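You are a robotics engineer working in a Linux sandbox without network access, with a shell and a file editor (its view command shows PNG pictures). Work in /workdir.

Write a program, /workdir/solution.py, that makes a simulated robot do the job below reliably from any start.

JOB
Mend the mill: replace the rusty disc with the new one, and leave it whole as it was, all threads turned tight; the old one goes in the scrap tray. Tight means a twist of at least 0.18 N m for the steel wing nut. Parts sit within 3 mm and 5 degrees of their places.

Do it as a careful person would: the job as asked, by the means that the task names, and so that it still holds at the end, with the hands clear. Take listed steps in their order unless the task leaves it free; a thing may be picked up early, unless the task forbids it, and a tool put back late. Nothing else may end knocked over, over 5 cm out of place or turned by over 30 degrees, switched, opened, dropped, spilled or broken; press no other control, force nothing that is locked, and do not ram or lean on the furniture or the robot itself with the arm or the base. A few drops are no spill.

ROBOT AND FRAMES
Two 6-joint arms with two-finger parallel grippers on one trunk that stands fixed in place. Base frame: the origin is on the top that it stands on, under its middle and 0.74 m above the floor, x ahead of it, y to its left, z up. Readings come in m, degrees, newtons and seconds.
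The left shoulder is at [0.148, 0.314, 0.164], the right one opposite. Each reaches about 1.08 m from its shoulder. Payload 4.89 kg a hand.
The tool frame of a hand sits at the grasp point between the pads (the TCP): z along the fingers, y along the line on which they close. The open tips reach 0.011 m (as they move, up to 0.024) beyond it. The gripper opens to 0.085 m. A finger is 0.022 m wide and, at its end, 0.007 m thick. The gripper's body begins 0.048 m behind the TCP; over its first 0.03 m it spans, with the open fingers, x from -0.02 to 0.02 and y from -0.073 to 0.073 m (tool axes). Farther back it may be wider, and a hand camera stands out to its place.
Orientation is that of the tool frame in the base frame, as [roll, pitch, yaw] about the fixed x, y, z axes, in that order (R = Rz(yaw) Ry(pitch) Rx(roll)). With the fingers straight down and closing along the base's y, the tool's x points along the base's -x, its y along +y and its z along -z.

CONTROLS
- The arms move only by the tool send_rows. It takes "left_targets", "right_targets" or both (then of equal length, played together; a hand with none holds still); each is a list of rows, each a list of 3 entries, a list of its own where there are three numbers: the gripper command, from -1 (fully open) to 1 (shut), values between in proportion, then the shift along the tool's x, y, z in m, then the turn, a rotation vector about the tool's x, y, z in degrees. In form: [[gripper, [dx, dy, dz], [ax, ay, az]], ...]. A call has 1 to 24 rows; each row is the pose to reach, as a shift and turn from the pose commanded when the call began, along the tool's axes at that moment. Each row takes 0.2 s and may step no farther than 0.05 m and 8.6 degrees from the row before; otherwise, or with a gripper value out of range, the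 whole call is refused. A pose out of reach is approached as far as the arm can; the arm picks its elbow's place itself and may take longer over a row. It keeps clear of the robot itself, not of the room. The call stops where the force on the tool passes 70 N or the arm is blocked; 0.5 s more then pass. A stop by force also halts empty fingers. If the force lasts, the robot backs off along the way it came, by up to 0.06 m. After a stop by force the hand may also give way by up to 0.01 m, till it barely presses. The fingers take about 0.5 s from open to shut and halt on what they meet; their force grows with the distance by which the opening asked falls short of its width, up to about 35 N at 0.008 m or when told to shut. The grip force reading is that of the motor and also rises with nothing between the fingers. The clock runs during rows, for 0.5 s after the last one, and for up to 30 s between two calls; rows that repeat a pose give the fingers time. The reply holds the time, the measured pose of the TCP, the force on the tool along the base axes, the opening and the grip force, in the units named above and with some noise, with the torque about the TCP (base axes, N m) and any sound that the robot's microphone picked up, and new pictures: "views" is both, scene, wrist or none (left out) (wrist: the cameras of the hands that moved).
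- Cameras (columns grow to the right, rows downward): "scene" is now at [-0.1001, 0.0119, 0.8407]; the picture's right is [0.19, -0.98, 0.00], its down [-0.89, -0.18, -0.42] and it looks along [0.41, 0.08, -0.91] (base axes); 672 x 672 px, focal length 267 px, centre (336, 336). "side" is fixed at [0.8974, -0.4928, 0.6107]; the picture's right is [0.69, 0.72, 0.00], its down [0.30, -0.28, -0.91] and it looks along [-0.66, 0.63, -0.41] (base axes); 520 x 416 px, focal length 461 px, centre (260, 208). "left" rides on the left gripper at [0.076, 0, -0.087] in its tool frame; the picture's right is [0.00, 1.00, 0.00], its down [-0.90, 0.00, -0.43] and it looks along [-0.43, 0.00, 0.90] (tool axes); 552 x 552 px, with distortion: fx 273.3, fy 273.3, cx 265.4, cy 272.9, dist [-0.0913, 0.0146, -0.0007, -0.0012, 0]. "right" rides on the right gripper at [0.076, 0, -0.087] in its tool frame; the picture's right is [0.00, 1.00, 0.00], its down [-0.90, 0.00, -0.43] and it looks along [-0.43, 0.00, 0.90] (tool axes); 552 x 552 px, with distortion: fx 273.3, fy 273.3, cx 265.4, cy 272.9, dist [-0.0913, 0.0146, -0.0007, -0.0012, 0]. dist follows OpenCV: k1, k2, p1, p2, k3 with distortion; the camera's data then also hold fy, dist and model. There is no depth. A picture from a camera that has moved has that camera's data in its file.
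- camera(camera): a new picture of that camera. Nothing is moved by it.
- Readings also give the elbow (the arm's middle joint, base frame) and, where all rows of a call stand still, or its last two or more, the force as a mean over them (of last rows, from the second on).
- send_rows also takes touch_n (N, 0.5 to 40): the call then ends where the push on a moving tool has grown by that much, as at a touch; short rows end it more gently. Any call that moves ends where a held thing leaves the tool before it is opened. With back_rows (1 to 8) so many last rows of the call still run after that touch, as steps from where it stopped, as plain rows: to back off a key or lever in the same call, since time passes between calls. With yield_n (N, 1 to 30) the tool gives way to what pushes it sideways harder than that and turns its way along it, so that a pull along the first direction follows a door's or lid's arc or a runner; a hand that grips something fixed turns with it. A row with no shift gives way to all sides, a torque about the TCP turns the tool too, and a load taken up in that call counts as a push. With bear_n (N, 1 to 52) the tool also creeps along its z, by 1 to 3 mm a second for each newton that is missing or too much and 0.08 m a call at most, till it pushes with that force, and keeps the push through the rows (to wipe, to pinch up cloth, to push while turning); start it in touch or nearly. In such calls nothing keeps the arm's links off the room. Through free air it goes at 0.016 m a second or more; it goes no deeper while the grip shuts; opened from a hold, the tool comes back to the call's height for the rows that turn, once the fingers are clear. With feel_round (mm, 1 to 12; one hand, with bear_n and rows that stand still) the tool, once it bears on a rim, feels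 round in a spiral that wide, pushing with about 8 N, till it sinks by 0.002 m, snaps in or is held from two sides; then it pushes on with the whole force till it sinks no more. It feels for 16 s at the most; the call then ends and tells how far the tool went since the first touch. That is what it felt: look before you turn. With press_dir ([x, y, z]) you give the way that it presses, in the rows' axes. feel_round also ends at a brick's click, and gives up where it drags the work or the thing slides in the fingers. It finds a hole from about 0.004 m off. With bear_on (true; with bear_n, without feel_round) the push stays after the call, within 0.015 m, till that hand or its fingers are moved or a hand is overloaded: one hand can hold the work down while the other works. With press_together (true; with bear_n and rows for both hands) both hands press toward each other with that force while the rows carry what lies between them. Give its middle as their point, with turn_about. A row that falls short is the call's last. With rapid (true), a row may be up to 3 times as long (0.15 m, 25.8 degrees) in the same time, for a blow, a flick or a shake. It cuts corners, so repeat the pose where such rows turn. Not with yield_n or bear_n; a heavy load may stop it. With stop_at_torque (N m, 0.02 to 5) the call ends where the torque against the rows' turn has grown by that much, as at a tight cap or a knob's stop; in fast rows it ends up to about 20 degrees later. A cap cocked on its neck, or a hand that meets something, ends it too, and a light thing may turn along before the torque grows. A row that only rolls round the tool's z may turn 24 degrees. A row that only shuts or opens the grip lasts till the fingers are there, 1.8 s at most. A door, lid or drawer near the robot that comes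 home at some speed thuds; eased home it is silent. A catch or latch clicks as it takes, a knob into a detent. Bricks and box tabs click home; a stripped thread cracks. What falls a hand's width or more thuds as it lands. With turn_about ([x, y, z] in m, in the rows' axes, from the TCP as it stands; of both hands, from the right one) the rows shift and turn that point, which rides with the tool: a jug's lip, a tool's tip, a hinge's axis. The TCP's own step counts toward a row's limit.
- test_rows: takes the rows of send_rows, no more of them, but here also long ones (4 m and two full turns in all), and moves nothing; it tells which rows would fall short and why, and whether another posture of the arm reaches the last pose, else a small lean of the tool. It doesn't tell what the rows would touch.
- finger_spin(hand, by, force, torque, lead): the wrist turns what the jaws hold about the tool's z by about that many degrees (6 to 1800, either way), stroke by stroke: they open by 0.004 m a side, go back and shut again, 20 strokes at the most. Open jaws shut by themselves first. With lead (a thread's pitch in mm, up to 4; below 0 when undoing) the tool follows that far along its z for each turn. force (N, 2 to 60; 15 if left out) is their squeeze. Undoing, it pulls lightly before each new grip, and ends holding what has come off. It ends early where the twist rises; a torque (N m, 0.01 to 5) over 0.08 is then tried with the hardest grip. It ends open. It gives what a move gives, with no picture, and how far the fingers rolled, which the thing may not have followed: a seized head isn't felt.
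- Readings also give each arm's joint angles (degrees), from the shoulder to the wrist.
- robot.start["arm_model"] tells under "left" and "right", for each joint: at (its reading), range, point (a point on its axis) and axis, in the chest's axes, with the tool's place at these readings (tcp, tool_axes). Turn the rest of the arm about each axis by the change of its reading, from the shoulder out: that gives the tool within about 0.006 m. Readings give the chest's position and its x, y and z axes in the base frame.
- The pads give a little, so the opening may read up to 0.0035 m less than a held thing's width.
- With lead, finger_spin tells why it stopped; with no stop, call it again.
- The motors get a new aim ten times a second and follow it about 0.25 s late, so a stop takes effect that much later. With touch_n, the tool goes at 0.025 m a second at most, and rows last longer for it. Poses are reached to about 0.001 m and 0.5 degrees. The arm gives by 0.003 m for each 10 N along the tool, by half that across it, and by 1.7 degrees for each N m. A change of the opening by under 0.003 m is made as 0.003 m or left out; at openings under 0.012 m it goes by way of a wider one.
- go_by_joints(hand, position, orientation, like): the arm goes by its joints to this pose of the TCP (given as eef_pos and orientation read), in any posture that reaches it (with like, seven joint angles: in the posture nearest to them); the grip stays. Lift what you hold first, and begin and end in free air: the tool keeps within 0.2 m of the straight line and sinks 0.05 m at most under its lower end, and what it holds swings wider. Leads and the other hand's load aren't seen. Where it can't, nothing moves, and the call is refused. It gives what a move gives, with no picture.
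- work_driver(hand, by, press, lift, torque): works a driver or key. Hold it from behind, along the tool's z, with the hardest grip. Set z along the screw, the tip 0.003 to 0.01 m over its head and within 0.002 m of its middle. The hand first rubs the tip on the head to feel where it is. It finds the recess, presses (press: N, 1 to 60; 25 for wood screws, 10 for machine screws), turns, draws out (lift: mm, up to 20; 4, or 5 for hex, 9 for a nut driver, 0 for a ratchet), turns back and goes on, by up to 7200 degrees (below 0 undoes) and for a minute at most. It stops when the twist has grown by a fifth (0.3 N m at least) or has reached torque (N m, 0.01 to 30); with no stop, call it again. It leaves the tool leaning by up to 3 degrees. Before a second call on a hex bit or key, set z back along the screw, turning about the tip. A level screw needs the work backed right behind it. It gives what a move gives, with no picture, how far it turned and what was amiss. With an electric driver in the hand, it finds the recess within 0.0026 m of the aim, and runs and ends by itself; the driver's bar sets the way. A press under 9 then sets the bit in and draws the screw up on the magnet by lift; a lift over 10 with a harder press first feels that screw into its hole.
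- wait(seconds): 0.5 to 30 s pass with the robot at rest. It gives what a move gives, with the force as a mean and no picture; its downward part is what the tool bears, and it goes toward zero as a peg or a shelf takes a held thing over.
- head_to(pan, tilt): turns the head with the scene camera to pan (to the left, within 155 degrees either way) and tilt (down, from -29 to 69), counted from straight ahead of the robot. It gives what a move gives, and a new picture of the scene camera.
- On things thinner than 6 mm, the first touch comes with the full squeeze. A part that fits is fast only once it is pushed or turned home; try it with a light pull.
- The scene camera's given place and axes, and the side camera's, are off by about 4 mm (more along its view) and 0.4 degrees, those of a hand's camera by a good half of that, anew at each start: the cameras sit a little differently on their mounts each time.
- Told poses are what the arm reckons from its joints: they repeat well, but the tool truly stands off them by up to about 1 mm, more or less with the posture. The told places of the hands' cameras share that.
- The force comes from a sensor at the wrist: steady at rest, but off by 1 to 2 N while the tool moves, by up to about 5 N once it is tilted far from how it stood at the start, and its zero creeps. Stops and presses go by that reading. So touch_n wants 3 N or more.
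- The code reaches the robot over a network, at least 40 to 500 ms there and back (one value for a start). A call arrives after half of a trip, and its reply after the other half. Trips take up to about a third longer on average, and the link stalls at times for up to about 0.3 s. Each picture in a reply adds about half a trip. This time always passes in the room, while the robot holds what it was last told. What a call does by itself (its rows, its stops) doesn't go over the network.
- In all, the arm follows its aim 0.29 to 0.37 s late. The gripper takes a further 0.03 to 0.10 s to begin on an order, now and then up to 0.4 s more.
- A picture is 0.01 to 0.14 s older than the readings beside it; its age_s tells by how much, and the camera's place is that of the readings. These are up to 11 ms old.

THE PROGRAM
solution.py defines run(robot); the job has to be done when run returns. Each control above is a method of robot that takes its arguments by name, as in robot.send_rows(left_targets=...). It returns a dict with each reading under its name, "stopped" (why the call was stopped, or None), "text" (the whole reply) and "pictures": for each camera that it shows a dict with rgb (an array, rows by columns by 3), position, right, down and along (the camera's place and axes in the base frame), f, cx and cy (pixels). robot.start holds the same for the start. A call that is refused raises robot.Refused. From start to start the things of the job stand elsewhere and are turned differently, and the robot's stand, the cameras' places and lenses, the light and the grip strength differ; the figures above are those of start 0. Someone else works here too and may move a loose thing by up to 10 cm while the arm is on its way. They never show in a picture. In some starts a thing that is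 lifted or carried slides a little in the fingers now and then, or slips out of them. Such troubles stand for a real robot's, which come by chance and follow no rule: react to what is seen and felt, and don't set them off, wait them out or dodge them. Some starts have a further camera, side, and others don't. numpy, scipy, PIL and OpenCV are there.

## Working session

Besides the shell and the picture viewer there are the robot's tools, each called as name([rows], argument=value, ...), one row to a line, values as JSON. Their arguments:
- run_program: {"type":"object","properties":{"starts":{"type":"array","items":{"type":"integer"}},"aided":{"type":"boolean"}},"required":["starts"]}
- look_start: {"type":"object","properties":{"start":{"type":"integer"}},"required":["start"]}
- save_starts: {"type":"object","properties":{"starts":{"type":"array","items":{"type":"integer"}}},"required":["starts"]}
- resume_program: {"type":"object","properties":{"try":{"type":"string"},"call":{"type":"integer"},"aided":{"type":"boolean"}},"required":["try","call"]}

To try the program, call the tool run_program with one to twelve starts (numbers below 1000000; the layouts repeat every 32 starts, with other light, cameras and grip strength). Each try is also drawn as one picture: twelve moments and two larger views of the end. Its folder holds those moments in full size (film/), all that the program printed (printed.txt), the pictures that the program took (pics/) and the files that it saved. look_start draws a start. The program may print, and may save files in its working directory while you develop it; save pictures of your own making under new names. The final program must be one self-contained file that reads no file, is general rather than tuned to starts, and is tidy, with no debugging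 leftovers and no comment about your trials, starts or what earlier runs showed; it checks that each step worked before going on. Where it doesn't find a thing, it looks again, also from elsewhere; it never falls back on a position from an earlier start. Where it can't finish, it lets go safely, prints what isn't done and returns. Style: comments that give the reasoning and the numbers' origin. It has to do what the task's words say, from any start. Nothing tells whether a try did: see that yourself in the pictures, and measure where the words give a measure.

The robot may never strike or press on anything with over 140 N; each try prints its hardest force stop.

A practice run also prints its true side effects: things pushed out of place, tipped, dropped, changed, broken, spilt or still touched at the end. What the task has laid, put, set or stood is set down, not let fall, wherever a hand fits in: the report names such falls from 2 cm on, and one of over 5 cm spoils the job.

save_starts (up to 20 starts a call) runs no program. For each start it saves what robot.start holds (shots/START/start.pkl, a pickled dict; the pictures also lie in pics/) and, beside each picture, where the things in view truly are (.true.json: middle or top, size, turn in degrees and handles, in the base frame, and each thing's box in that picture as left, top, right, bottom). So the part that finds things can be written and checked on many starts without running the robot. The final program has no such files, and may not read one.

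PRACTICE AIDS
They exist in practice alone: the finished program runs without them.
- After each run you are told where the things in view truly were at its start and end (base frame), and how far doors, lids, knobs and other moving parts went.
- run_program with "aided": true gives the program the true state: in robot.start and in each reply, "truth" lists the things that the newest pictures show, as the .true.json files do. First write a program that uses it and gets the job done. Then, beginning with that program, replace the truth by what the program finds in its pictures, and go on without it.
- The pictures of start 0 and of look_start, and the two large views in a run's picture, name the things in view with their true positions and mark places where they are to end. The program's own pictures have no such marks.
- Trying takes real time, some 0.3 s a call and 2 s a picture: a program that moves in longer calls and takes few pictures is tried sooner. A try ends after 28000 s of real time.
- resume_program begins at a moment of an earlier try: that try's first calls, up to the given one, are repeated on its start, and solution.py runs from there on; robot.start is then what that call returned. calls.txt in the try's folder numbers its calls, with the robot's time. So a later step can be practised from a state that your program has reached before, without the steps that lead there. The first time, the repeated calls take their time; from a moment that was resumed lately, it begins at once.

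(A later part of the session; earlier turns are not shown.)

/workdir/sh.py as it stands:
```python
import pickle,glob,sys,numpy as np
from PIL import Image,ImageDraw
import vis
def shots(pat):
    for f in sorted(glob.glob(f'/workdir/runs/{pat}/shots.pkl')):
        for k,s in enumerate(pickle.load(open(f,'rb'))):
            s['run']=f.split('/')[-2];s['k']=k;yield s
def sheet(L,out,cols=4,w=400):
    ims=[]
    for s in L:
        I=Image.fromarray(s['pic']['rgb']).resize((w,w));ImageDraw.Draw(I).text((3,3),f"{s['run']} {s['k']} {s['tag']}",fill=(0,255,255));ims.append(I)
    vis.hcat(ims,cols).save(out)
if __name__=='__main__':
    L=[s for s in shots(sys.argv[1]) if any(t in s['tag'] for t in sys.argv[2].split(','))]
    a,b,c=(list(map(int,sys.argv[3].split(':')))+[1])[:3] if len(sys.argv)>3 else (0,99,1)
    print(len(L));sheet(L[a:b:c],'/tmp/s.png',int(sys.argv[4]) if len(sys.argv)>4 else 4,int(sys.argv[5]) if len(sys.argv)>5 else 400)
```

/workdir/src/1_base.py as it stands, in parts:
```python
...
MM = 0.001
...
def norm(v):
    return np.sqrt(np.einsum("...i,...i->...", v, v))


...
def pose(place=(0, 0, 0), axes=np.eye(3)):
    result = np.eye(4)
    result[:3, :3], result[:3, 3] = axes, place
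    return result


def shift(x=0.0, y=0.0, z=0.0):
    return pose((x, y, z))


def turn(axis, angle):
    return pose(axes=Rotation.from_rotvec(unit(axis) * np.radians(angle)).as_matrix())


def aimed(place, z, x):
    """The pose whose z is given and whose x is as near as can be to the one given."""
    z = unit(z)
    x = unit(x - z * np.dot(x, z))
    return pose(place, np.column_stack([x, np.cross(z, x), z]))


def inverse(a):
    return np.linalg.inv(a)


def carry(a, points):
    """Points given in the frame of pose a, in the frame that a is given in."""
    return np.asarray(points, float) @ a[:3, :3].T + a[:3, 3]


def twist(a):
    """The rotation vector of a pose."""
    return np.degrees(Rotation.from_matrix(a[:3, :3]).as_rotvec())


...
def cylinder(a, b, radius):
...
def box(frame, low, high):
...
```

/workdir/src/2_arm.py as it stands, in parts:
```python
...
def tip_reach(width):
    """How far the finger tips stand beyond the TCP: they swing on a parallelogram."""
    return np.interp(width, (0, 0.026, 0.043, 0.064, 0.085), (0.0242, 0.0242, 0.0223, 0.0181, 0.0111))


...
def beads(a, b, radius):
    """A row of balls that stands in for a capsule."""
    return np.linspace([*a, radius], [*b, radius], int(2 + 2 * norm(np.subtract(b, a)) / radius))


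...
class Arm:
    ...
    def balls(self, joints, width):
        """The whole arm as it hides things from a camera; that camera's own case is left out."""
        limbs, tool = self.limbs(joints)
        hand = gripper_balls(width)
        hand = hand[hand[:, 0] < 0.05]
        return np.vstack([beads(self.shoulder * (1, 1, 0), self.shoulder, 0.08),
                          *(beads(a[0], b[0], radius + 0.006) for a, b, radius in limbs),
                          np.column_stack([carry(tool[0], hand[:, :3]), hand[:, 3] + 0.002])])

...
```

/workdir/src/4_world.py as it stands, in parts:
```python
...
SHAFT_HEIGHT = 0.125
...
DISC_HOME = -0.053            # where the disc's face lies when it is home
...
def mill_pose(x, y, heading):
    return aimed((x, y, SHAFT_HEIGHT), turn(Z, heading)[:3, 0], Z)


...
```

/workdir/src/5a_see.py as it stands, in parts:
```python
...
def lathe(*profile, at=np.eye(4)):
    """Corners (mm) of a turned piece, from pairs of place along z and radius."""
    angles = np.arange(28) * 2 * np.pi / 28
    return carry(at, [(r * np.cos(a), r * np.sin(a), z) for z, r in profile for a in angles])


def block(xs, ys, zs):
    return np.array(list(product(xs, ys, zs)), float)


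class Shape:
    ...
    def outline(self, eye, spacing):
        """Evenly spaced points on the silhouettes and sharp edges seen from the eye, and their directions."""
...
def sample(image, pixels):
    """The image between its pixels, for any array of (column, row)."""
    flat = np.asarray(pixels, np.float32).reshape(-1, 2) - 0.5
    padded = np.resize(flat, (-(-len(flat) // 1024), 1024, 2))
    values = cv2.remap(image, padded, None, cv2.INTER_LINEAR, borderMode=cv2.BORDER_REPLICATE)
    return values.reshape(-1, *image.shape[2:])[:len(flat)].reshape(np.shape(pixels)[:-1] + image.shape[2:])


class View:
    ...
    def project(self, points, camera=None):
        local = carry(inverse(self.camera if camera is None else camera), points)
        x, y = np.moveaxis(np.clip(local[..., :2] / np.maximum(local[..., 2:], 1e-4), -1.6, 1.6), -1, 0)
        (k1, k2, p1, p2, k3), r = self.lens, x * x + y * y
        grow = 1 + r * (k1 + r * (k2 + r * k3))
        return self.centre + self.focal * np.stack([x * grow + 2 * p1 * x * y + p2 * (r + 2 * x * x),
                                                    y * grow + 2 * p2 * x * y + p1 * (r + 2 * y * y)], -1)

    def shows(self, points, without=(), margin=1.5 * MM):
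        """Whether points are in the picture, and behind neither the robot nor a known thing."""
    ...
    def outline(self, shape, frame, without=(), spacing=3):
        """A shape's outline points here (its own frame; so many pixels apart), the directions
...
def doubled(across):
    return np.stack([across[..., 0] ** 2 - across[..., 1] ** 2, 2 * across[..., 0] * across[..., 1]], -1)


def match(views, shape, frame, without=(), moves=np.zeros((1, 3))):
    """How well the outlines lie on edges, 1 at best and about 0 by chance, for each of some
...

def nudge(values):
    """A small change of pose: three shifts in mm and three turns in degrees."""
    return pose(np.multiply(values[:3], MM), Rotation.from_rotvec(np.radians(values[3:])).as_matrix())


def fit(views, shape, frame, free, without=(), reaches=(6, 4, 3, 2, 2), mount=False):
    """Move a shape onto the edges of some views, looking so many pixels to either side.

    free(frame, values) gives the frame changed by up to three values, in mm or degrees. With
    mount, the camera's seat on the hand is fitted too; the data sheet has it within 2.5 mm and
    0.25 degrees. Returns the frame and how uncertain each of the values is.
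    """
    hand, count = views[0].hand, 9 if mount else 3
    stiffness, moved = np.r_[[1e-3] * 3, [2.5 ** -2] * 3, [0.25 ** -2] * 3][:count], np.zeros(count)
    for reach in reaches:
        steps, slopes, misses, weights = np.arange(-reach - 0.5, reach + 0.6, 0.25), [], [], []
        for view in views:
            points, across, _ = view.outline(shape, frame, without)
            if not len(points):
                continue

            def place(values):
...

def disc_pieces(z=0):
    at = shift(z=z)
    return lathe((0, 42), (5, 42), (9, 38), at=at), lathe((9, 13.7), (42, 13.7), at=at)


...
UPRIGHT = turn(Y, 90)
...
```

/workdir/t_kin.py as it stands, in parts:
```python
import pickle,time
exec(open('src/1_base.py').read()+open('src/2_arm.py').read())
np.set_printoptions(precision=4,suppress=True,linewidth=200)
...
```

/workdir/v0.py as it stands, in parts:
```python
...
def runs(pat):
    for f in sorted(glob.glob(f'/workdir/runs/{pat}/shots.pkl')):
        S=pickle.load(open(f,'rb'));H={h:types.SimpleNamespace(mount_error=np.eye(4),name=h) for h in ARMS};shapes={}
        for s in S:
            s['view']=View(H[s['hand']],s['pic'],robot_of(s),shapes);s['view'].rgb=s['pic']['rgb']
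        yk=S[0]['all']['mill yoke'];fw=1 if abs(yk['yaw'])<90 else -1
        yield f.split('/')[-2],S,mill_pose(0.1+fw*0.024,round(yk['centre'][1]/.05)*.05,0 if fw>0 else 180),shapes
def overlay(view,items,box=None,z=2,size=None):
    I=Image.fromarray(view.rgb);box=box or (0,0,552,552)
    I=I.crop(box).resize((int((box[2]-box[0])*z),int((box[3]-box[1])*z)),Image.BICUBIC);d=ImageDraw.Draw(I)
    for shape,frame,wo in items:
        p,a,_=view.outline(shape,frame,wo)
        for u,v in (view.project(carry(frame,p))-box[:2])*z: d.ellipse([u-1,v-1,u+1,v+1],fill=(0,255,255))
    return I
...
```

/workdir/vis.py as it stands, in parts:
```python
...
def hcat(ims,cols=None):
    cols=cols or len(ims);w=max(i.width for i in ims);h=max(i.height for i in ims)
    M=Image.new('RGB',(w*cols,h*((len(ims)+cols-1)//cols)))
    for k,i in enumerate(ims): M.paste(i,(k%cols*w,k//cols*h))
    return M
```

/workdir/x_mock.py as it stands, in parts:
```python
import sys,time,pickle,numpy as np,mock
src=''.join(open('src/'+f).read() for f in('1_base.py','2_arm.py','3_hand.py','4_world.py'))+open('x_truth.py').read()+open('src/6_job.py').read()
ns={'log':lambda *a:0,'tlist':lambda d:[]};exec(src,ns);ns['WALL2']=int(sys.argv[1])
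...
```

View /tmp/s.png

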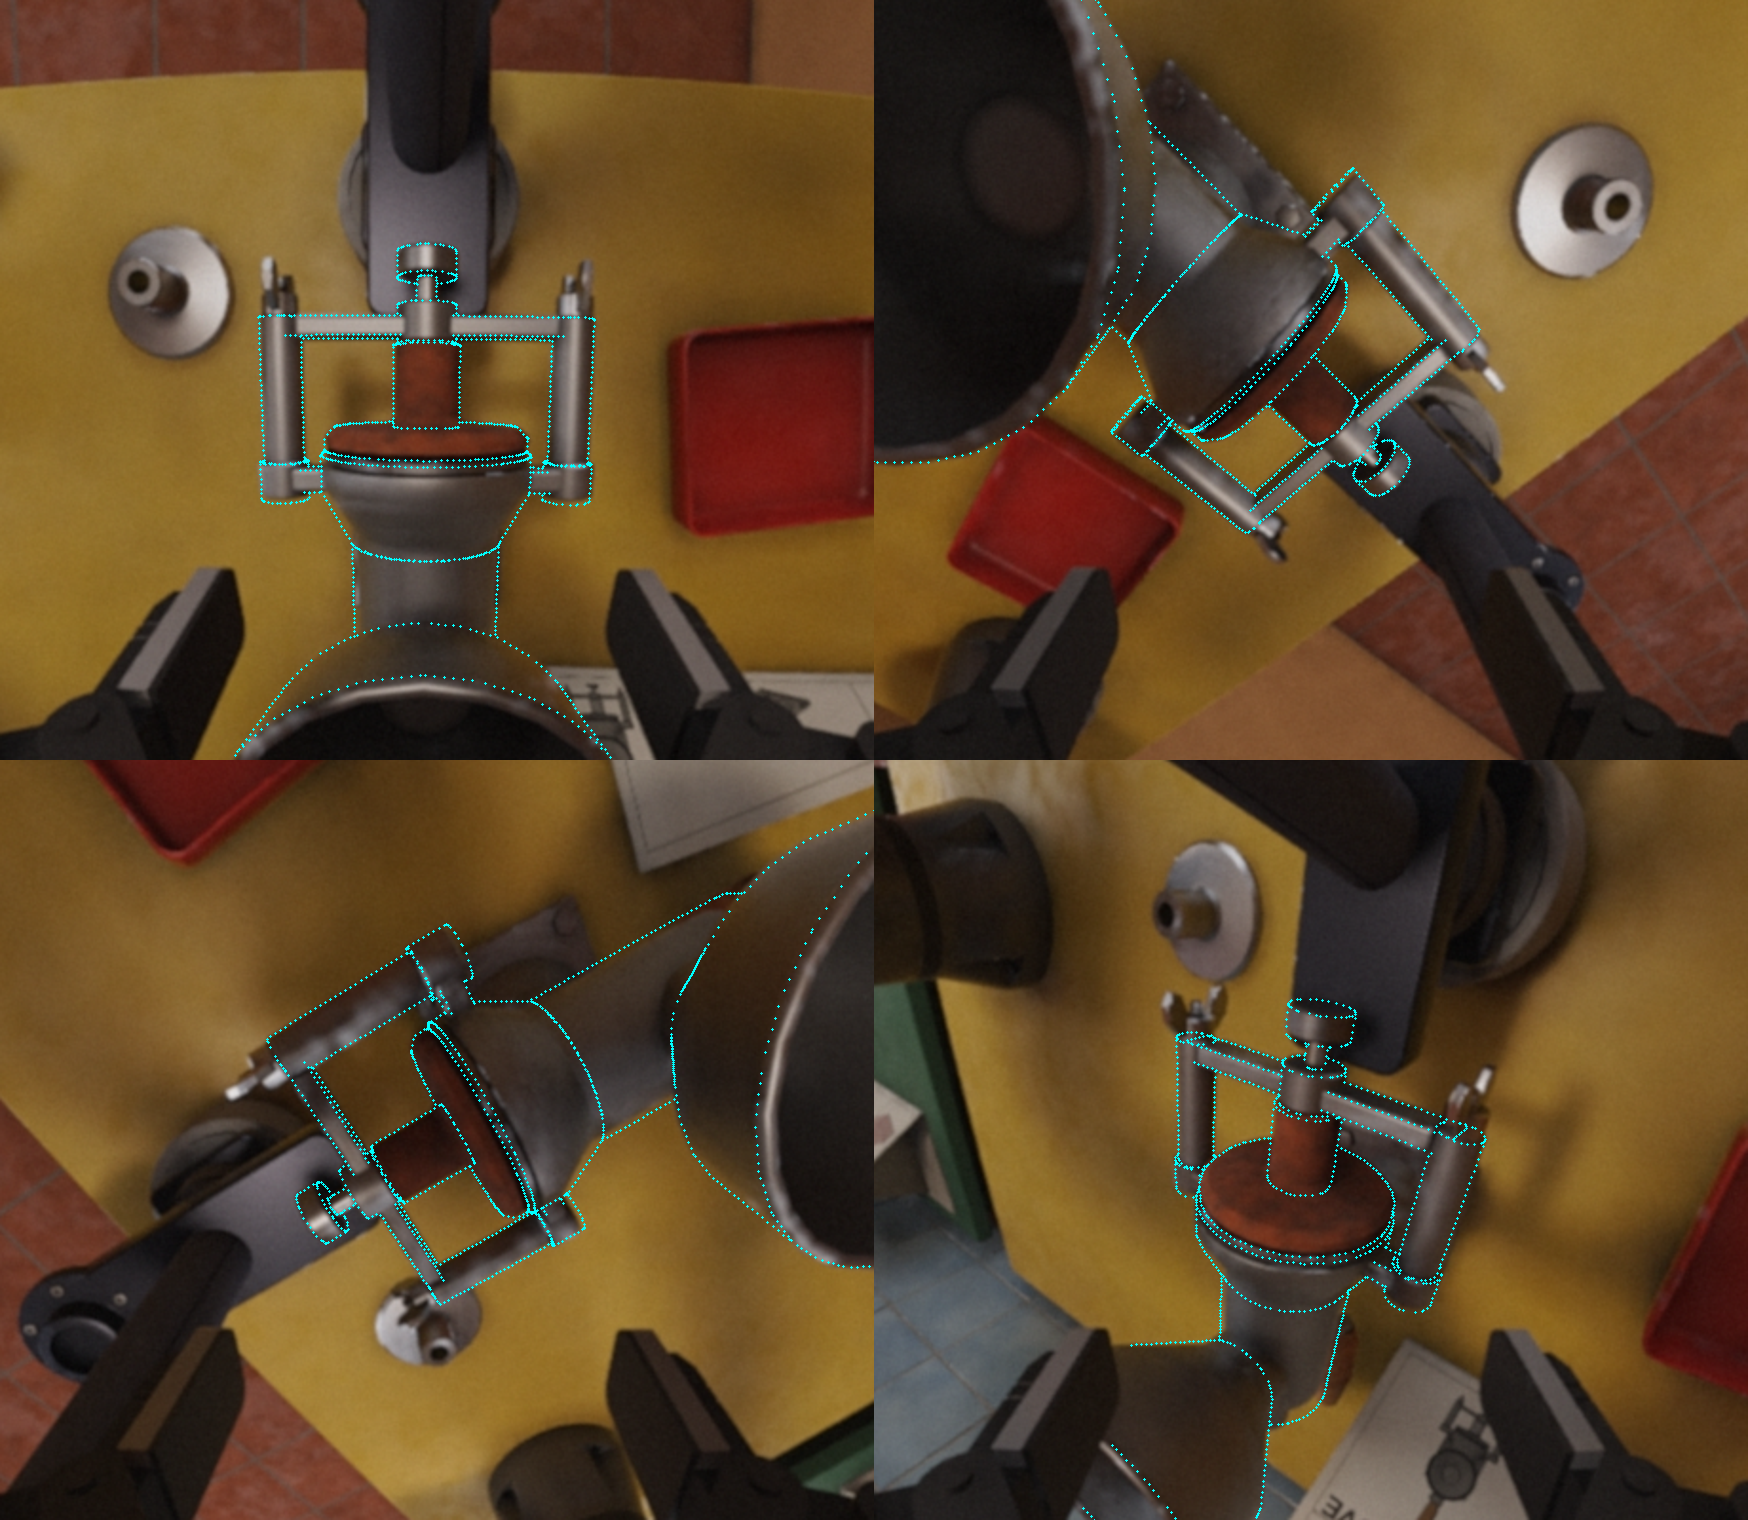

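```bash
cd /workdir && cat > v2.py <<'E'
from v0 import *
P=dict(bz0=-92,br0=32,bz1=-70,br1=43.5,bz2=-55,body=31.5,hz=-144,h0=35,r0=22,h1=80,r1=50,h2=115,r2=54,lx=6,l0=-71,l1=-62,g0=-75,g1=-59,gr=10,
 bar=7,bar0=-7.5,bar1=0,s0=-10,s1=5,sr=12,scr=4,k0=16,k1=26,kr=12,v1=0,vr=8.3,d0=-53,d1=-48,d2=-44,dr=42,dr2=38,hub=13.7,hub1=-11,drop=0)
def build(p):
    g=types.SimpleNamespace(**p);D=shift(x=g.drop)
    return Shape(lathe((g.bz0,g.br0),(g.bz1,g.br1),(g.bz2,g.br1)),lathe((-180,g.body),(g.bz0,g.body)),lathe((g.h0,g.r0),(g.h1,g.r1),(g.h2,g.r2),at=shift(z=g.hz)@UPRIGHT),
     block((-g.lx,g.lx),(-60,60),(g.l0,g.l1)),*(lathe((g.g0,g.gr),(g.g1,g.gr),at=shift(y=y)) for y in(-60,60)),
     carry(D,block((-g.bar,g.bar),(-60,60),(g.bar0,g.bar1))),lathe((g.s0,g.sr),(g.s1,g.sr),at=D),lathe((g.s1,g.scr),(g.k0,g.scr),at=D),lathe((g.k0,g.kr),(g.k1,g.kr),at=D),
     *(lathe((g.g1,g.vr),(g.v1,g.vr),at=D@shift(y=y)) for y in(-60,60)),lathe((g.d0,g.dr),(g.d1,g.dr),(g.d2,g.dr2),at=D),lathe((g.d2,g.hub),(g.hub1,g.hub),at=D))
R=[]
for name,S,mill,shapes in runs('030_start*'):
    V=[s['view'] for s in S if s['tag']=='mill'];R.append([V,mill,mill]);S.clear()
def refit(sh_):
    E=[]
    for r in R:
        r[0][0].hand.mount_error=np.eye(4)
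        r[2],_=fit(r[0],sh_,r[2],on_bench,reaches=(8,6,4,3,2,2,2),mount=True);e=inverse(r[1])@r[2];E.append([e[2,3]*1e3,e[1,3]*1e3,twist(e)[0]])
    print(np.mean(E,0),np.std(E,0),flush=True)
def score(p):
    s=build(p);t=[]
    for V,_,f in R:
        for v in V:
            pt,a,_=v.outline(s,f,spacing=4);q=(sample(v.slopes,v.project(carry(f,pt)))[:,1:]*doubled(a)).sum(1);t.append(np.sqrt(np.maximum(q,0)).clip(0,.2))
    return np.hstack(t).mean()
for it,step in enumerate((1.5,.7,.4)):
    refit(build(P));best=score(P)
    for k in P:
        st=step*(3 if k in('h0','r0','h1') else 1)
        for d in(st,-st):
            n=0
            while n<2:
                q={**P,k:P[k]+d};sc=score(q)
                if sc>best+2e-5: P,best=q,sc;n+=1
                else: break
            if n: break
    print(round(best,4),{k:round(v,1) for k,v in P.items()},flush=True)
refit(build(P))
E
OMP_NUM_THREADS=1 timeout 560 python3 v2.py
```

```text
[-0.55 -0.11 -0.04] [0.49 0.63 0.18]
0.1078 {'bz0': -89.0, 'br0': 32, 'bz1': -70, 'br1': 42.0, 'bz2': -53.5, 'body': 30.0, 'hz': -144, 'h0': 39.5, 'r0': 22, 'h1': 80, 'r1': 50, 'h2': 116.5, 'r2': 54, 'lx': 6, 'l0': -69.5, 'l1': -60.5, 'g0': -73.5, 'g1': -59, 'gr': 10, 'bar': 7, 'bar0': -7.5, 'bar1': 0, 's0': -8.5, 's1': 5, 'sr': 12, 'scr': 2.5, 'k0': 17.5, 'k1': 26, 'kr': 12, 'v1': 1.5, 'vr': 8.3, 'd0': -51.5, 'd1': -48, 'd2': -44, 'dr': 42, 'dr2': 38, 'hub': 13.7, 'hub1': -9.5, 'drop': 0}
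[-0.58 -0.12 -0.04] [0.53 0.6  0.16]
0.1105 {'bz0': -88.3, 'br0': 31.3, 'bz1': -68.6, 'br1': 42.0, 'bz2': -53.5, 'body': 30.0, 'hz': -144, 'h0': 39.5, 'r0': 22, 'h1': 80, 'r1': 50, 'h2': 116.5, 'r2': 54, 'lx': 6.7, 'l0': -70.2, 'l1': -60.5, 'g0': -73.5, 'g1': -59, 'gr': 10, 'bar': 7, 'bar0': -7.5, 'bar1': 0, 's0': -8.5, 's1': 5, 'sr': 12, 'scr': 2.5, 'k0': 16.8, 'k1': 26, 'kr': 12, 'v1': 0.8, 'vr': 8.3, 'd0': -51.5, 'd1': -48, 'd2': -44, 'dr': 42, 'dr2': 38, 'hub': 13.0, 'hub1': -8.8, 'drop': 0}
[-0.59 -0.1  -0.04] [0.53 0.57 0.16]
0.1112 {'bz0': -88.3, 'br0': 31.7, 'bz1': -68.6, 'br1': 41.2, 'bz2': -53.5, 'body': 29.6, 'hz': -144, 'h0': 39.5, 'r0': 23.2, 'h1': 80, 'r1': 50, 'h2': 116.5, 'r2': 54, 'lx': 6.7, 'l0': -70.2, 'l1': -60.5, 'g0': -73.1, 'g1': -59, 'gr': 10.4, 'bar': 7, 'bar0': -7.5, 'bar1': 0, 's0': -8.5, 's1': 5.4, 'sr': 12, 'scr': 2.5, 'k0': 16.8, 'k1': 26, 'kr': 12, 'v1': 0.8, 'vr': 8.3, 'd0': -51.5, 'd1': -48, 'd2': -44, 'dr': 42, 'dr2': 38, 'hub': 13.0, 'hub1': -8.8, 'drop': 0}
[-0.61 -0.11 -0.05] [0.52 0.57 0.18]
```

```bash
cd /workdir && grep -E 'DONE|clasp|let_go|find' runs/030_start8/log.txt | sed -E 's/ (y|n|R)\[.*//' | cut -c1-110 | tail -22; python3 - <<'E'
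import sh
for s in sh.shots('029_start8'):
    if s['tag']=='fallen': print([t for t in s['truth'] if 'nut' in t['name'] and t['centre'][2]<.05])
E
grep -h -E 'DONE' runs/024_start8/printed.txt | cut -c1-70 | head -12
```

```text
DONE prepare #33 49.4 N[265,-275,21]/0/42
   find new disc [0.265, -0.275, 0.021] -40.0 0
   clasp ['new disc'] #43 65.9 w 27.6 [-0.2  0.2  0.6] N[264,-276,21]/0/42
   let_go [] #52 86.5 w 40.4 [0.3 0.2 0.5] N[-24,-121,21]/0/42
DONE fetch #53 88.3 N[-24,-121,21]/0/42
   clasp ['nut'] #75 159.8 w 3.6 [1.  0.7 0.8] N[-24,-121,21]/0/42
   let_go [] #85 179.5 w 32.0 [ 3.2 -1.5  0.4] N[-24,-121,21]/0/42
DONE undo 1 #86 181.0 N[-24,-121,21]/0/42
   clasp ['nut'] #108 256.8 w 4.0 [-1.2  1.   0.1] N[-24,-121,21]/0/42
   let_go [] #117 275.2 w 32.0 [ 3.  -0.9  0.1] N[-24,-121,21]/0/42
DONE undo -1 #118 276.9 N[-24,-121,21]/0/42
   clasp ['yoke'] #126 292.4 w 16.8 [-0.3  0.   0.6] N[-24,-121,21]/0/42
   let_go [] #128 297.1 w 30.4 [ 1.3  0.1 -0.2] N[-24,-121,21]/0/42
DONE yoke out #129 298.6 N[-24,-121,21]/0/42
   clasp ['rusty disc'] #140 313.2 w 27.6 [1.2 0.8 1.2] N[-24,-121,21]/0/42
DONE draw #143 321.4 N[-24,-121,21]/0/42
   let_go [] #150 339.2 w 40.4 [ 2.6 -0.5 -0.1] N[-24,-121,21]/0/42
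DONE scrap #155 345.3 N[-24,-121,21]/0/42
   find new disc [0.06, -0.149, 0.021] 48.0 0
[{'name': 'steel wing nut', 'centre': [0.077, -0.178, 0.007], 'size': [0.036, 0.015, 0.02], 'yaw': -66.0, 'tilt': 90, 'foot_top_z': [-0.005, 0.02]}]
[{'name': 'steel wing nut', 'centre': [0.077, -0.178, 0.007], 'size': [0.036, 0.015, 0.02], 'yaw': -66.0, 'tilt': 90, 'foot_top_z': [-0.005, 0.02]}]
DONE prepare #1 4.8 N[265,-275,21]/0/42 y[93,-100,124]/90/25 n[66,-160
DONE fetch #12 36.1 N[-24,-120,21]/0/42 y[93,-100,124]/90/25 n[66,-160
DONE undo 1 #37 124.2 N[-24,-120,21]/0/42 y[93,-100,124]/90/25 n[66,-1
DONE undo -1 #63 217.2 N[-24,-120,21]/0/42 y[93,-100,124]/90/25 n[-10,
DONE yoke out #71 237.4 N[-24,-120,21]/0/42 y[56,-100,124]/93/29 n[-10
DONE draw #77 252.4 N[-24,-120,21]/0/42 y[56,-100,124]/93/29 n[-10,-30
DONE scrap #84 271.6 N[-24,-120,21]/0/42 y[56,-100,124]/93/29 n[-10,-3
```

```bash
cd /workdir && python3 - <<'E'
s=open('src/5a_see.py').read()
s=s[:s.index("def disc_pieces")]
s=s.replace('''def nudge(values):''','''def search(views, shape, frames, reach, step, without=()):
    """Pairs of match and frame, the best first: each frame at its best move along the bench."""
    moves = block(*[np.arange(-reach, reach + step / 2, step)] * 2, [0])
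    scores = [match(views, shape, frame, without, moves) for frame in frames]
    found = [(score.max(), pose(moves[score.argmax()]) @ frame) for score, frame in zip(scores, frames)]
    return sorted(found, key=lambda entry: -entry[0])


def nudge(values):''').replace("within 2.5 mm and","within 3 mm and").replace("[2.5 ** -2] * 3","[3.0 ** -2] * 3")
s+='''def best_fit(views, shape, frames, reach, step, without=()):
    """Match and frame of the best of some frames on the bench, after search and fit."""
    fitted = [fit(views, shape, frame, on_bench, without)[0]
              for _, frame in search(views, shape, frames, reach, step, without)[:3]]
    return max(((match(views, shape, frame, without)[0], frame) for frame in fitted), key=lambda entry: entry[0])


def disc_pieces(z=0):
    at = shift(z=z)
    return lathe((0.7, 42), (4.5, 42), (8.5, 38), at=at), lathe((8.5, 13.2), (42, 13.2), at=at)


def wing(side):
    """The outline of a wing is close to a leaning oval."""
    edge = [(6.5, 3), (10, 3.5), (15, 8), (17.8, 13), (17.8, 17.5), (15.5, 20), (11.5, 19), (7.5, 14.5), (5.5, 8.5)]
    return [(side * x, y, z) for x, z in edge for y in (-1.7, 1.7)]


HOPPER = shift(z=-144.5) @ turn(Y, 90)
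BODY_PIECES = [lathe((-89, 31), (-69, 42), (-54, 42)), lathe((-180, 30), (-89, 30)),
               lathe((40, 23), (80, 50), (116.5, 54), at=HOPPER), block((-6.5, 6.5), (-60, 60), (-70.5, -61)),
               *(lathe((-74, 10.2), (-59.5, 10.2), at=shift(y=y)) for y in (-60, 60))]
YOKE_PIECES = [block((-7, 7), (-60, 60), (-8, -0.5)), lathe((-9, 12), (4.7, 12)), lathe((4.7, 2.7), (16.2, 2.7)),
               lathe((16.2, 12), (25.5, 12)), *(lathe((-59.5, 8.3), (0.2, 8.3), at=shift(y=y)) for y in (-60, 60))]
STAND_PIECES = [block((-125, -115), (-42, 42), (-176, -72)), block((-125, 0), (-24, 24), (-146, -96)),
                block((-110, 15), (-12, 12), (-214, -180)), lathe((-304, 16), (-204, 16), at=shift(x=-95))]
WHOLE_MILL = Shape(*BODY_PIECES, *YOKE_PIECES, *disc_pieces(DISC_HOME / MM))
BARE_MILL, YOKE = Shape(*BODY_PIECES, *STAND_PIECES), Shape(*YOKE_PIECES)
RIM = Shape(lathe((-0.5, 53), (0, 53)))
DISC_SHAPE = Shape(*disc_pieces(), lathe((41.5, 6.3), (42.3, 6.3)))
NUT_SHAPE = Shape(lathe((0, 7.3), (9, 6.7)), wing(-1), wing(1), lathe((8.5, 3.2), (9.3, 3.2)))
TRAY_SHAPE = Shape(*(block(*sides, (0, 30)) for s in (-1, 1)
                     for sides in (((s * 72, s * 75), (-59, 59)), ((-69, 69), (s * 62, s * 65)))))


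'''
open('src/5a_see.py','w').write(s)
E
cat > v3.py <<'E'
from v0 import *
def find_mill(views):
    tiles=[shift(x,y,SHAFT_HEIGHT+0.1165) for x in np.arange(-0.4,0.7,0.08) for y in np.arange(-0.6,0.61,0.08)]
    out=[]
    for s0,rim in search(views,RIM,tiles,0.04,0.004)[:3]:
        frames=[mill_pose(*rim[:2,3],h)@shift(z=0.1445) for h in range(0,360,4)]
        sc,f=best_fit(views,WHOLE_MILL,frames,0.008,0.002);out.append((s0,sc,f))
    return out
for name,S,mill,shapes in runs(sys.argv[1]):
    V=[s['view'] for s in S if s['tag']=='glance'];t=time.time();r=''
    for s0,sc,f in find_mill(V):
        e=inverse(mill)@f;r+=' | %.2f %.2f '%(s0,sc)+str(np.array([e[2,3]*1e3,e[1,3]*1e3,twist(e)[0]]).round(1))
    print(name,r,'%.1fs'%(time.time()-t),flush=True)
E
(OMP_NUM_THREADS=1 python3 v3.py '030_*' > /tmp/a.txt &  OMP_NUM_THREADS=1 python3 v3.py '029_start[258]*' > /tmp/b.txt; wait); cat /tmp/a.txt /tmp/b.txt
```

```text
030_start0  | 0.80 0.46 [-0.  -1.9 -0.2] | 0.62 0.33 [-211.8  495.9 -126.1] | 0.62 0.23 [-113.4 -199.  -176.2] 2.6s
030_start1  | 0.82 0.53 [-0.1  2.3 -0.1] | 0.76 0.53 [-0.1  2.3 -0.1] | 0.72 0.12 [-111.3  293.8 -173.3] 3.0s
030_start11  | 0.79 0.16 [ -47.9  415.8 -114.4] | 0.77 0.50 [-2.2  0.6  1.9] | 0.69 0.34 [128.9 472.6 -28.7] 2.8s
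030_start13  | 0.82 0.46 [-1.1  0.6  0.4] | 0.76 0.22 [ 164.4 -372.1    0.2] | 0.69 0.24 [ 69.1 241.7 -14.2] 2.7s
030_start17  | 0.86 0.32 [162.8 440.5 -45.1] | 0.82 0.55 [1.8 1.2 0.4] | 0.59 0.39 [ 138.5 -415.4   21.3] 2.5s
030_start19  | 0.75 0.36 [ 1.2 -7.   1.9] | 0.68 0.27 [-25.1 372.  -72. ] | 0.57 0.23 [ 144.5 -370.4   17.1] 2.7s
030_start2  | 0.75 0.42 [ 1.6 -4.4  3.1] | 0.70 0.30 [196.1 483.9 -40.2] | 0.66 0.08 [ 139.9 -106.1  -33.9] 2.7s
030_start3  | 0.69 0.51 [ 0.7  2.5 -1.1] | 0.66 0.15 [-33.1  53.6  80.4] | 0.66 0.48 [136.7 338.9  -9.3] 2.9s
030_start4  | 0.77 0.51 [ 2.2 -1.6  0. ] | 0.75 0.35 [166.3 495.1 -51.1] | 0.63 0.11 [-31.3 -62.6 -81. ] 2.8s
030_start8  | 0.83 0.47 [ 0.  -0.4  0.1] | 0.77 0.32 [209.  501.5 -39.7] | 0.74 0.29 [ 142.8 -343.4   10.7] 2.7s
029_start2  | 0.75 0.42 [ 1.6 -4.4  3.1] | 0.70 0.30 [196.1 483.9 -40.2] | 0.66 0.08 [ 139.9 -106.1  -33.9] 2.9s
029_start20  | 0.85 0.38 [166.8 443.3 -46.2] | 0.80 0.48 [-3.3 -0.9  1.4] | 0.56 0.13 [  78.8 -264.     3.3] 2.9s
029_start5  | 0.86 0.32 [ 202.  -334.3   20.9] | 0.84 0.54 [-0.4  2.3  0.3] | 0.77 0.21 [169.4 322.4 -13.9] 2.9s
029_start8  | 0.83 0.48 [ 0.1 -0.7  0.2] | 0.78 0.35 [220.  486.3 -32.3] | 0.73 0.26 [ 143.5 -340.6    9.6] 2.7s
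```

```bash
cd /workdir && cat > v4.py <<'E'
from v0 import *
for name,S,mill,shapes in runs('030_start3'):
    V=[s['view'] for s in S if s['tag']=='glance']
    f=mill@shift(0,.3389,.1367)@turn(X,-9.3);ims=[]
    print([v.outline(WHOLE_MILL,f)[2] for v in V],[match([v],WHOLE_MILL,f) for v in V])
    for v in V:
        I=overlay(v,[(WHOLE_MILL,f,()),(WHOLE_MILL,mill,())],None,1.5)
        g=block(np.arange(-.5,.8,.008),np.arange(-.9,.9,.008),[0]);sh_=v.shows(g);d=ImageDraw.Draw(I)
        for u,w in v.project(g[~sh_])*1.5: d.point([u,w],fill=(255,0,255))
        ims.append(I)
    vis.hcat(ims).save('/tmp/s.png')
E
python3 v4.py
```

```text
[np.float64(0.4107142857142857), np.float64(0.0)] [array([0.48]), array([0.])]
```

View /tmp/s.png

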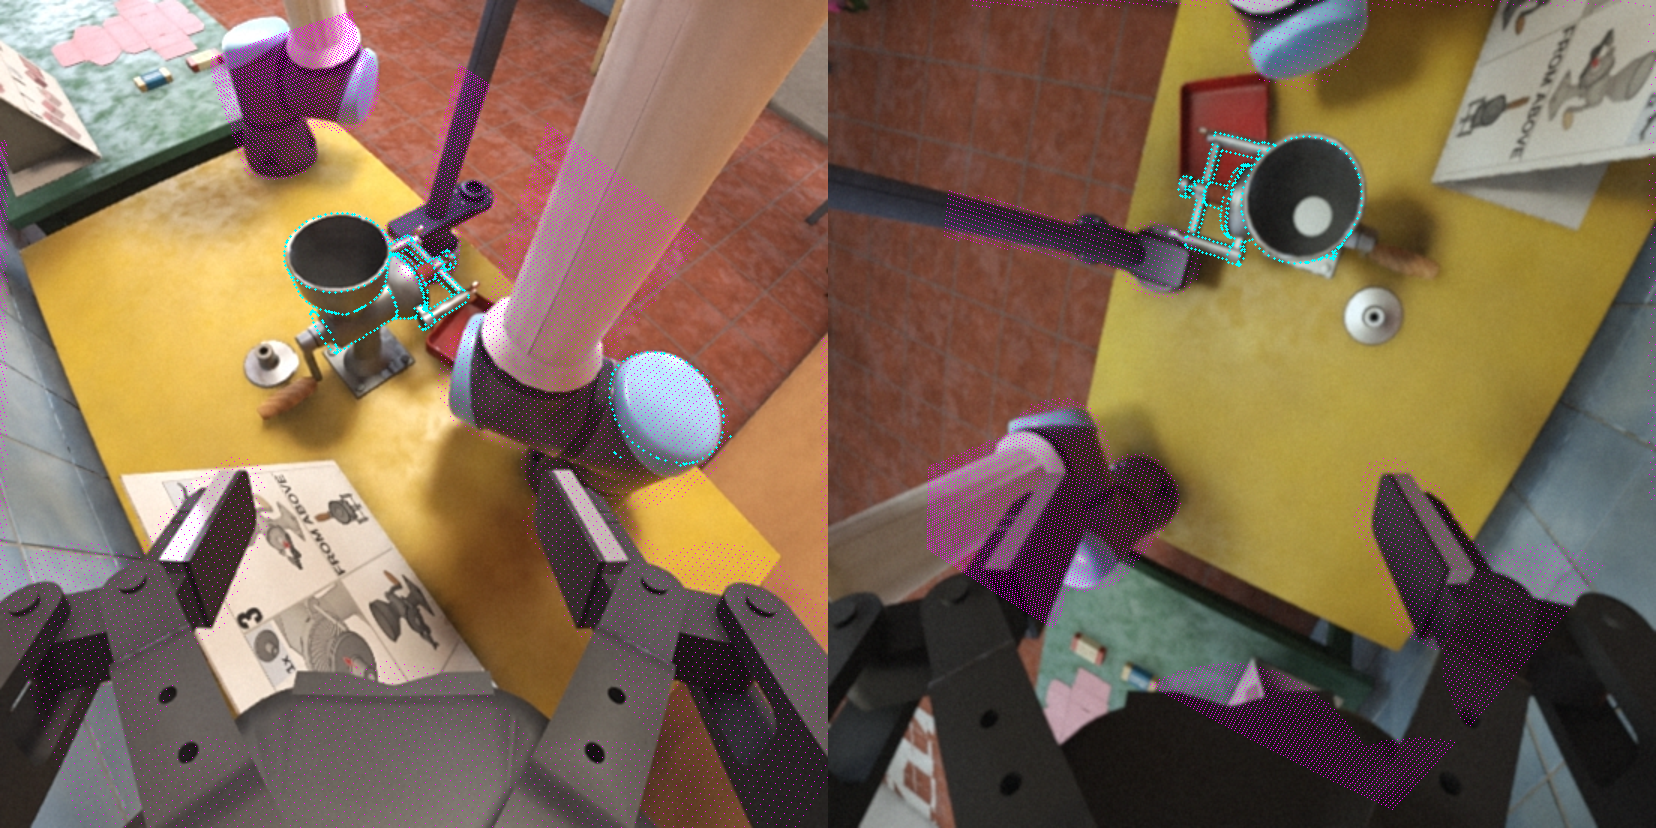

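```bash
cd /workdir && mkdir -p old && cp -r src old/src_030 && python3 - <<'E'
import os
see=open('src/5a_see.py').read();world=open('src/4_world.py').read()
i=see.index("def disc_pieces");shapes=see[i:];see=see[:i]
os.remove('src/5a_see.py');os.remove('src/4_world.py');os.rename('src/6_job.py','src/7_job.py')
open('src/4_see.py','w').write(see)
s=open('src/2_arm.py').read()
s=s.replace("beads(self.shoulder * (1, 1, 0), self.shoulder, 0.08)","beads(self.shoulder * (1, 1, 0), self.shoulder + 0.04 * Z, 0.08)")
open('src/2_arm.py','w').write(s)
E
cat > src/5_world.py <<'E'
# ---------------------------------------------------------------- the mill and its parts
# Sizes were measured in close pictures; shapes and rods are given in mm. The mill's frame lies on
# the shaft, in the plane where the nuts seat: x up, z out of the mill. A part's frame lies in its
# flat face, z along its bore; a nut's wings spread along x.

SHAFT_HEIGHT = 0.125
STUD = 0.060                  # the two studs lie this far to either side of the shaft
THREAD = 0.006                # a nut is free after six turns of 1 mm
NUT_OFF = 0.016               # and 3 mm clear of its stud's tip when it is this far out
DISC_HOME = -0.053            # where the disc's face lies when it is home
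# The disc leaves the shaft after 31 mm. With the yoke 37 mm back it can be lifted out between
# the sleeves with 3 mm to spare on both sides, and the yoke still hangs on the studs.
DISC_OUT, YOKE_OUT = 0.034, 0.037
HOPPER_BACK, HOPPER_TOP = 144.5, 116.5
TRAY_SIZE, TRAY_FLOOR, TRAY_WALL = np.array([0.144, 0.124]), 0.004, 0.030
# The mill is bolted halfway along its bench and faces the front edge, which is about this far off.
BENCH_DEPTH, BENCH_HALF, MILL_INSET = 0.7, 0.6, 0.176


def disc_pieces(z=0):
    at = shift(z=z)
    return lathe((0.7, 42), (4.5, 42), (8.5, 38), at=at), lathe((8.5, 13.2), (42, 13.2), at=at)


def wing(side):
    edge = [(6.5, 3), (10, 3.5), (15, 8), (17.8, 13), (17.8, 17.5), (15.5, 20), (11.5, 19), (7.5, 14.5), (5.5, 8.5)]
    return [(side * x, y, z) for x, z in edge for y in (-1.7, 1.7)]


BODY_PIECES = [lathe((-89, 31), (-69, 42), (-54, 42)), lathe((-180, 30), (-89, 30)),
               lathe((40, 23), (80, 50), (HOPPER_TOP, 54), at=shift(z=-HOPPER_BACK) @ turn(Y, 90)),
               block((-6.5, 6.5), (-60, 60), (-70.5, -61)),
               *(lathe((-74, 10.2), (-59.5, 10.2), at=shift(y=y)) for y in (-60, 60))]
YOKE_PIECES = [block((-7, 7), (-60, 60), (-8, -0.5)), lathe((-9, 12), (4.7, 12)), lathe((4.7, 2.7), (16.2, 2.7)),
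               lathe((16.2, 12), (25.5, 12)), *(lathe((-59.5, 8.3), (0.2, 8.3), at=shift(y=y)) for y in (-60, 60))]
STAND_PIECES = [block((-125, -115), (-42, 42), (-176, -72)), block((-125, 0), (-24, 24), (-146, -96)),
                block((-110, 15), (-12, 12), (-214, -180)), lathe((-304, 16), (-204, 16), at=shift(x=-95))]
WHOLE_MILL = Shape(*BODY_PIECES, *YOKE_PIECES, *disc_pieces(DISC_HOME / MM))
BARE_MILL, YOKE = Shape(*BODY_PIECES, *STAND_PIECES), Shape(*YOKE_PIECES)
HOPPER_RIM = Shape(lathe((-0.5, 53), (0, 53)))
BENCH = Shape(block((-BENCH_DEPTH / MM, 0), (-BENCH_HALF / MM, BENCH_HALF / MM), (-0.5, 0)))
TRAY = Shape(*(block(*sides, (0, 30)) for s in (-1, 1)
               for sides in (((s * 72, s * 75), (-59, 59)), ((-69, 69), (s * 62, s * 65)))))


def mill_pose(x, y, heading):
    return aimed((x, y, SHAFT_HEIGHT), turn(Z, heading)[:3, 0], Z)


def rods(frame, *rows):
    """Cylinders from rows of (end, end, radius)."""
    return [cylinder(*carry(frame, np.array([a, b]) * MM), radius * MM) for a, b, radius in rows]


def mill_solids(mill):
    return rods(mill,
                ((80, 0, -144), (117, 0, -144), 55), ((55, 0, -144), (80, 0, -144), 50),    # hopper
                ((30, 0, -144), (55, 0, -144), 36),
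                ((0, 0, -210), (0, 0, -79), 32), ((0, 0, -84), (0, 0, -53), 45),            # body, bell
                ((0, -62, -66), (0, 62, -66), 12),                                          # lugs
                ((-125, 0, -121), (0, 0, -121), 26), ((-125, 0, -124), (-110, 0, -124), 64),  # stand
                ((-105, 0, -204), (0, 0, -204), 14), ((-95, 0, -302), (-95, 0, -204), 17))  # crank


def yoke_solids(mill, slide):
    yoke = mill @ shift(z=slide)
    sleeves = [((0, v, -59), (0, v, 0), 8) for v in (-60, 60)]
    studs = [((0, v, -59), (0, v, 13), 2.5) for v in (-60, 60)]
    return (rods(yoke, *sleeves, ((0, 0, -11), (0, 0, 26), 12)) + rods(mill, *studs)
            + [box(yoke, np.array([-7, -60, -8]) * MM, np.array([7, 60, 0]) * MM)])


def tray_solids(tray):
    """Its four walls, thickened by what its place may be off."""
    walls = []
    for axis, side in product((0, 1), (-1, 1)):
        low, high = np.r_[-TRAY_SIZE / 2 - 0.006, 0], np.r_[TRAY_SIZE / 2 + 0.006, TRAY_WALL + 0.002]
        low[axis], high[axis] = np.sort(side * (TRAY_SIZE[axis] / 2 + np.array([-0.003, 0.006])))
        walls.append(box(tray, low, high))
    return walls


def bench_solids(bench, side):
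    """The bench (its frame: on the front edge, x outward) and the room round it.

    Walls are assumed right behind it and beside the end where the idle arm stands. On the
    working arm's side (the sign of y) the shoulder overhangs the end, so only low things can be there.
    """
    def beyond(xs, near, top):
        ys = np.sort([side * near, side * 2 * np.sign(near)])
        return box(bench, (xs[0], ys[0], -1), (xs[1], ys[1], top))
    return [box(bench, (-BENCH_DEPTH, -BENCH_HALF, -0.12), (0, BENCH_HALF, 0)),
            box(bench, (-1, -2, -1), (-BENCH_DEPTH - 0.01, 2, 2)), beyond((-1, 2), -BENCH_HALF - 0.035, 2),
            beyond((-1, 0), BENCH_HALF, 0.06), beyond((-1, 0), BENCH_HALF + 0.2, 0.3),
            beyond((-1, -0.35), BENCH_HALF, 0.3)]


def ring(radius, height, size, count):
    angles = np.arange(count) * 2 * np.pi / count
    return [(radius * np.cos(a), radius * np.sin(a), height, size) for a in angles]


def side_hold(tilt, height, depth):
    """The tool in a part's frame: coming from +x, tilted from the bore's axis by so much, with
    the camera towards the part's face and the finger tips reaching past the axis by depth."""
    lean = turn(Y, tilt)[:3, :3]
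    along = -lean[:, 2]
    return aimed(Z * height + along * (depth - tip_reach(0)), along, lean[:, 0])


class Kind:
    """A kind of loose part: its shape, the ways it can rest, and how the fingers take it."""

    def __init__(self, shape, steps, balls, turns, tumbles, gauge, pad_height, opening):
        self.shape, self.steps, self.balls, self.turns = shape, steps, np.array(balls) * MM, turns
        self.radius = max(radius for _, _, radius in steps) * MM
        self.gauge, self.pad_height, self.opening = gauge * MM, pad_height * MM, opening * MM
        upright = [turn(Z, yaw) for yaw in range(0, turns[1], 15)]
        self.rests = [self.lying(frame) for frame in upright + [turn(Z, yaw) @ tumble for tumble in tumbles
                                                                for yaw in range(0, 360, 15)]]

    def lying(self, frame):
        """The frame moved so that the part rests on the bench with its middle over the origin."""
        middle, lowest = carry(frame, self.shape.middle), carry(frame, self.shape.ends)[..., 2].min()
        return shift(-middle[0], -middle[1], -lowest) @ frame

    def solids(self, frame):
        return rods(frame, *[((0, 0, low), (0, 0, high), radius) for low, high, radius in self.steps])

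    def load(self, hold):
        """Its balls in the frame of a tool that holds it so."""
        return np.column_stack([carry(inverse(hold), self.balls[:, :3]), self.balls[:, 3]])


# A nut is pinched flat by both wings, above its hub; fallen over, it rests on its hub and one wing.
NUT = Kind(Shape(lathe((0, 7.3), (9, 6.7)), wing(-1), wing(1), lathe((8.5, 3.2), (9.3, 3.2))),
           steps=[(0, 20, 18)], balls=[(0, 0, 7, 7), (10, 0, 13, 7), (-10, 0, 13, 7)], turns=(0, 180),
           tumbles=[turn(X, 90) @ turn(Z, roll) for roll in (-17, 17)], gauge=4.5, pad_height=23, opening=32)
# A disc is pinched by its hub; fallen over, it rests on its rim and the hub's end.
DISC = Kind(Shape(*disc_pieces(), lathe((41.5, 6.3), (42.3, 6.3))),
            steps=[(0, 10, 42), (10, 42, 14)], balls=ring(37, 5, 5.5, 20) + ring(22, 6, 6, 8) + [(0, 0, 29, 14)],
            turns=range(0, 360, 15), tumbles=[turn(Y, 127.5)], gauge=27.5, pad_height=26.5, opening=40)


E
sed -i "s/^SRC=.*/SRC=['1_base.py','2_arm.py','3_hand.py','4_see.py','5_world.py']+(['6_eyes.py'] if os.path.exists('\/workdir\/src\/6_eyes.py') else [])/" v0.py
cat > v5.py <<'E'
from v0 import *
ims=[]
G=block(np.arange(-.5,.8,.01),np.arange(-.8,.8,.01),[0]).reshape(130,160,3)
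for name,S,mill,shapes in runs('030_start*'):
    shapes['mill']=(BARE_MILL,mill);shapes['yoke']=(YOKE,mill)
    row=[]
    for tags in(('glance',),('glance','over','mill')):
        best=np.full(G.shape[:2],-1.0)
        for s in S:
            if s['tag'] not in tags: continue
            v=s['view'];seen=v.shows(G.reshape(-1,3),margin=.008).reshape(G.shape[:2])
            c=sample(v.logs,v.project(G));w=c[...,0]-c[...,2]
            near=seen&(norm((G-carry(mill,(0,0,-.1)))[...,:2])<.25)
            best=np.maximum(best,np.where(seen,w/np.median(w[near]),-1))
        I=cv2.applyColorMap((best.clip(0,1)*255).astype(np.uint8),cv2.COLORMAP_JET)[...,::-1].copy();I[best<-.5]=0
        ims.append(Image.fromarray(I).resize((400,325),Image.NEAREST))
vis.hcat(ims[:16],4).save('/tmp/s.png')
E
OMP_NUM_THREADS=1 python3 v5.py
```

```text
(no output)
```

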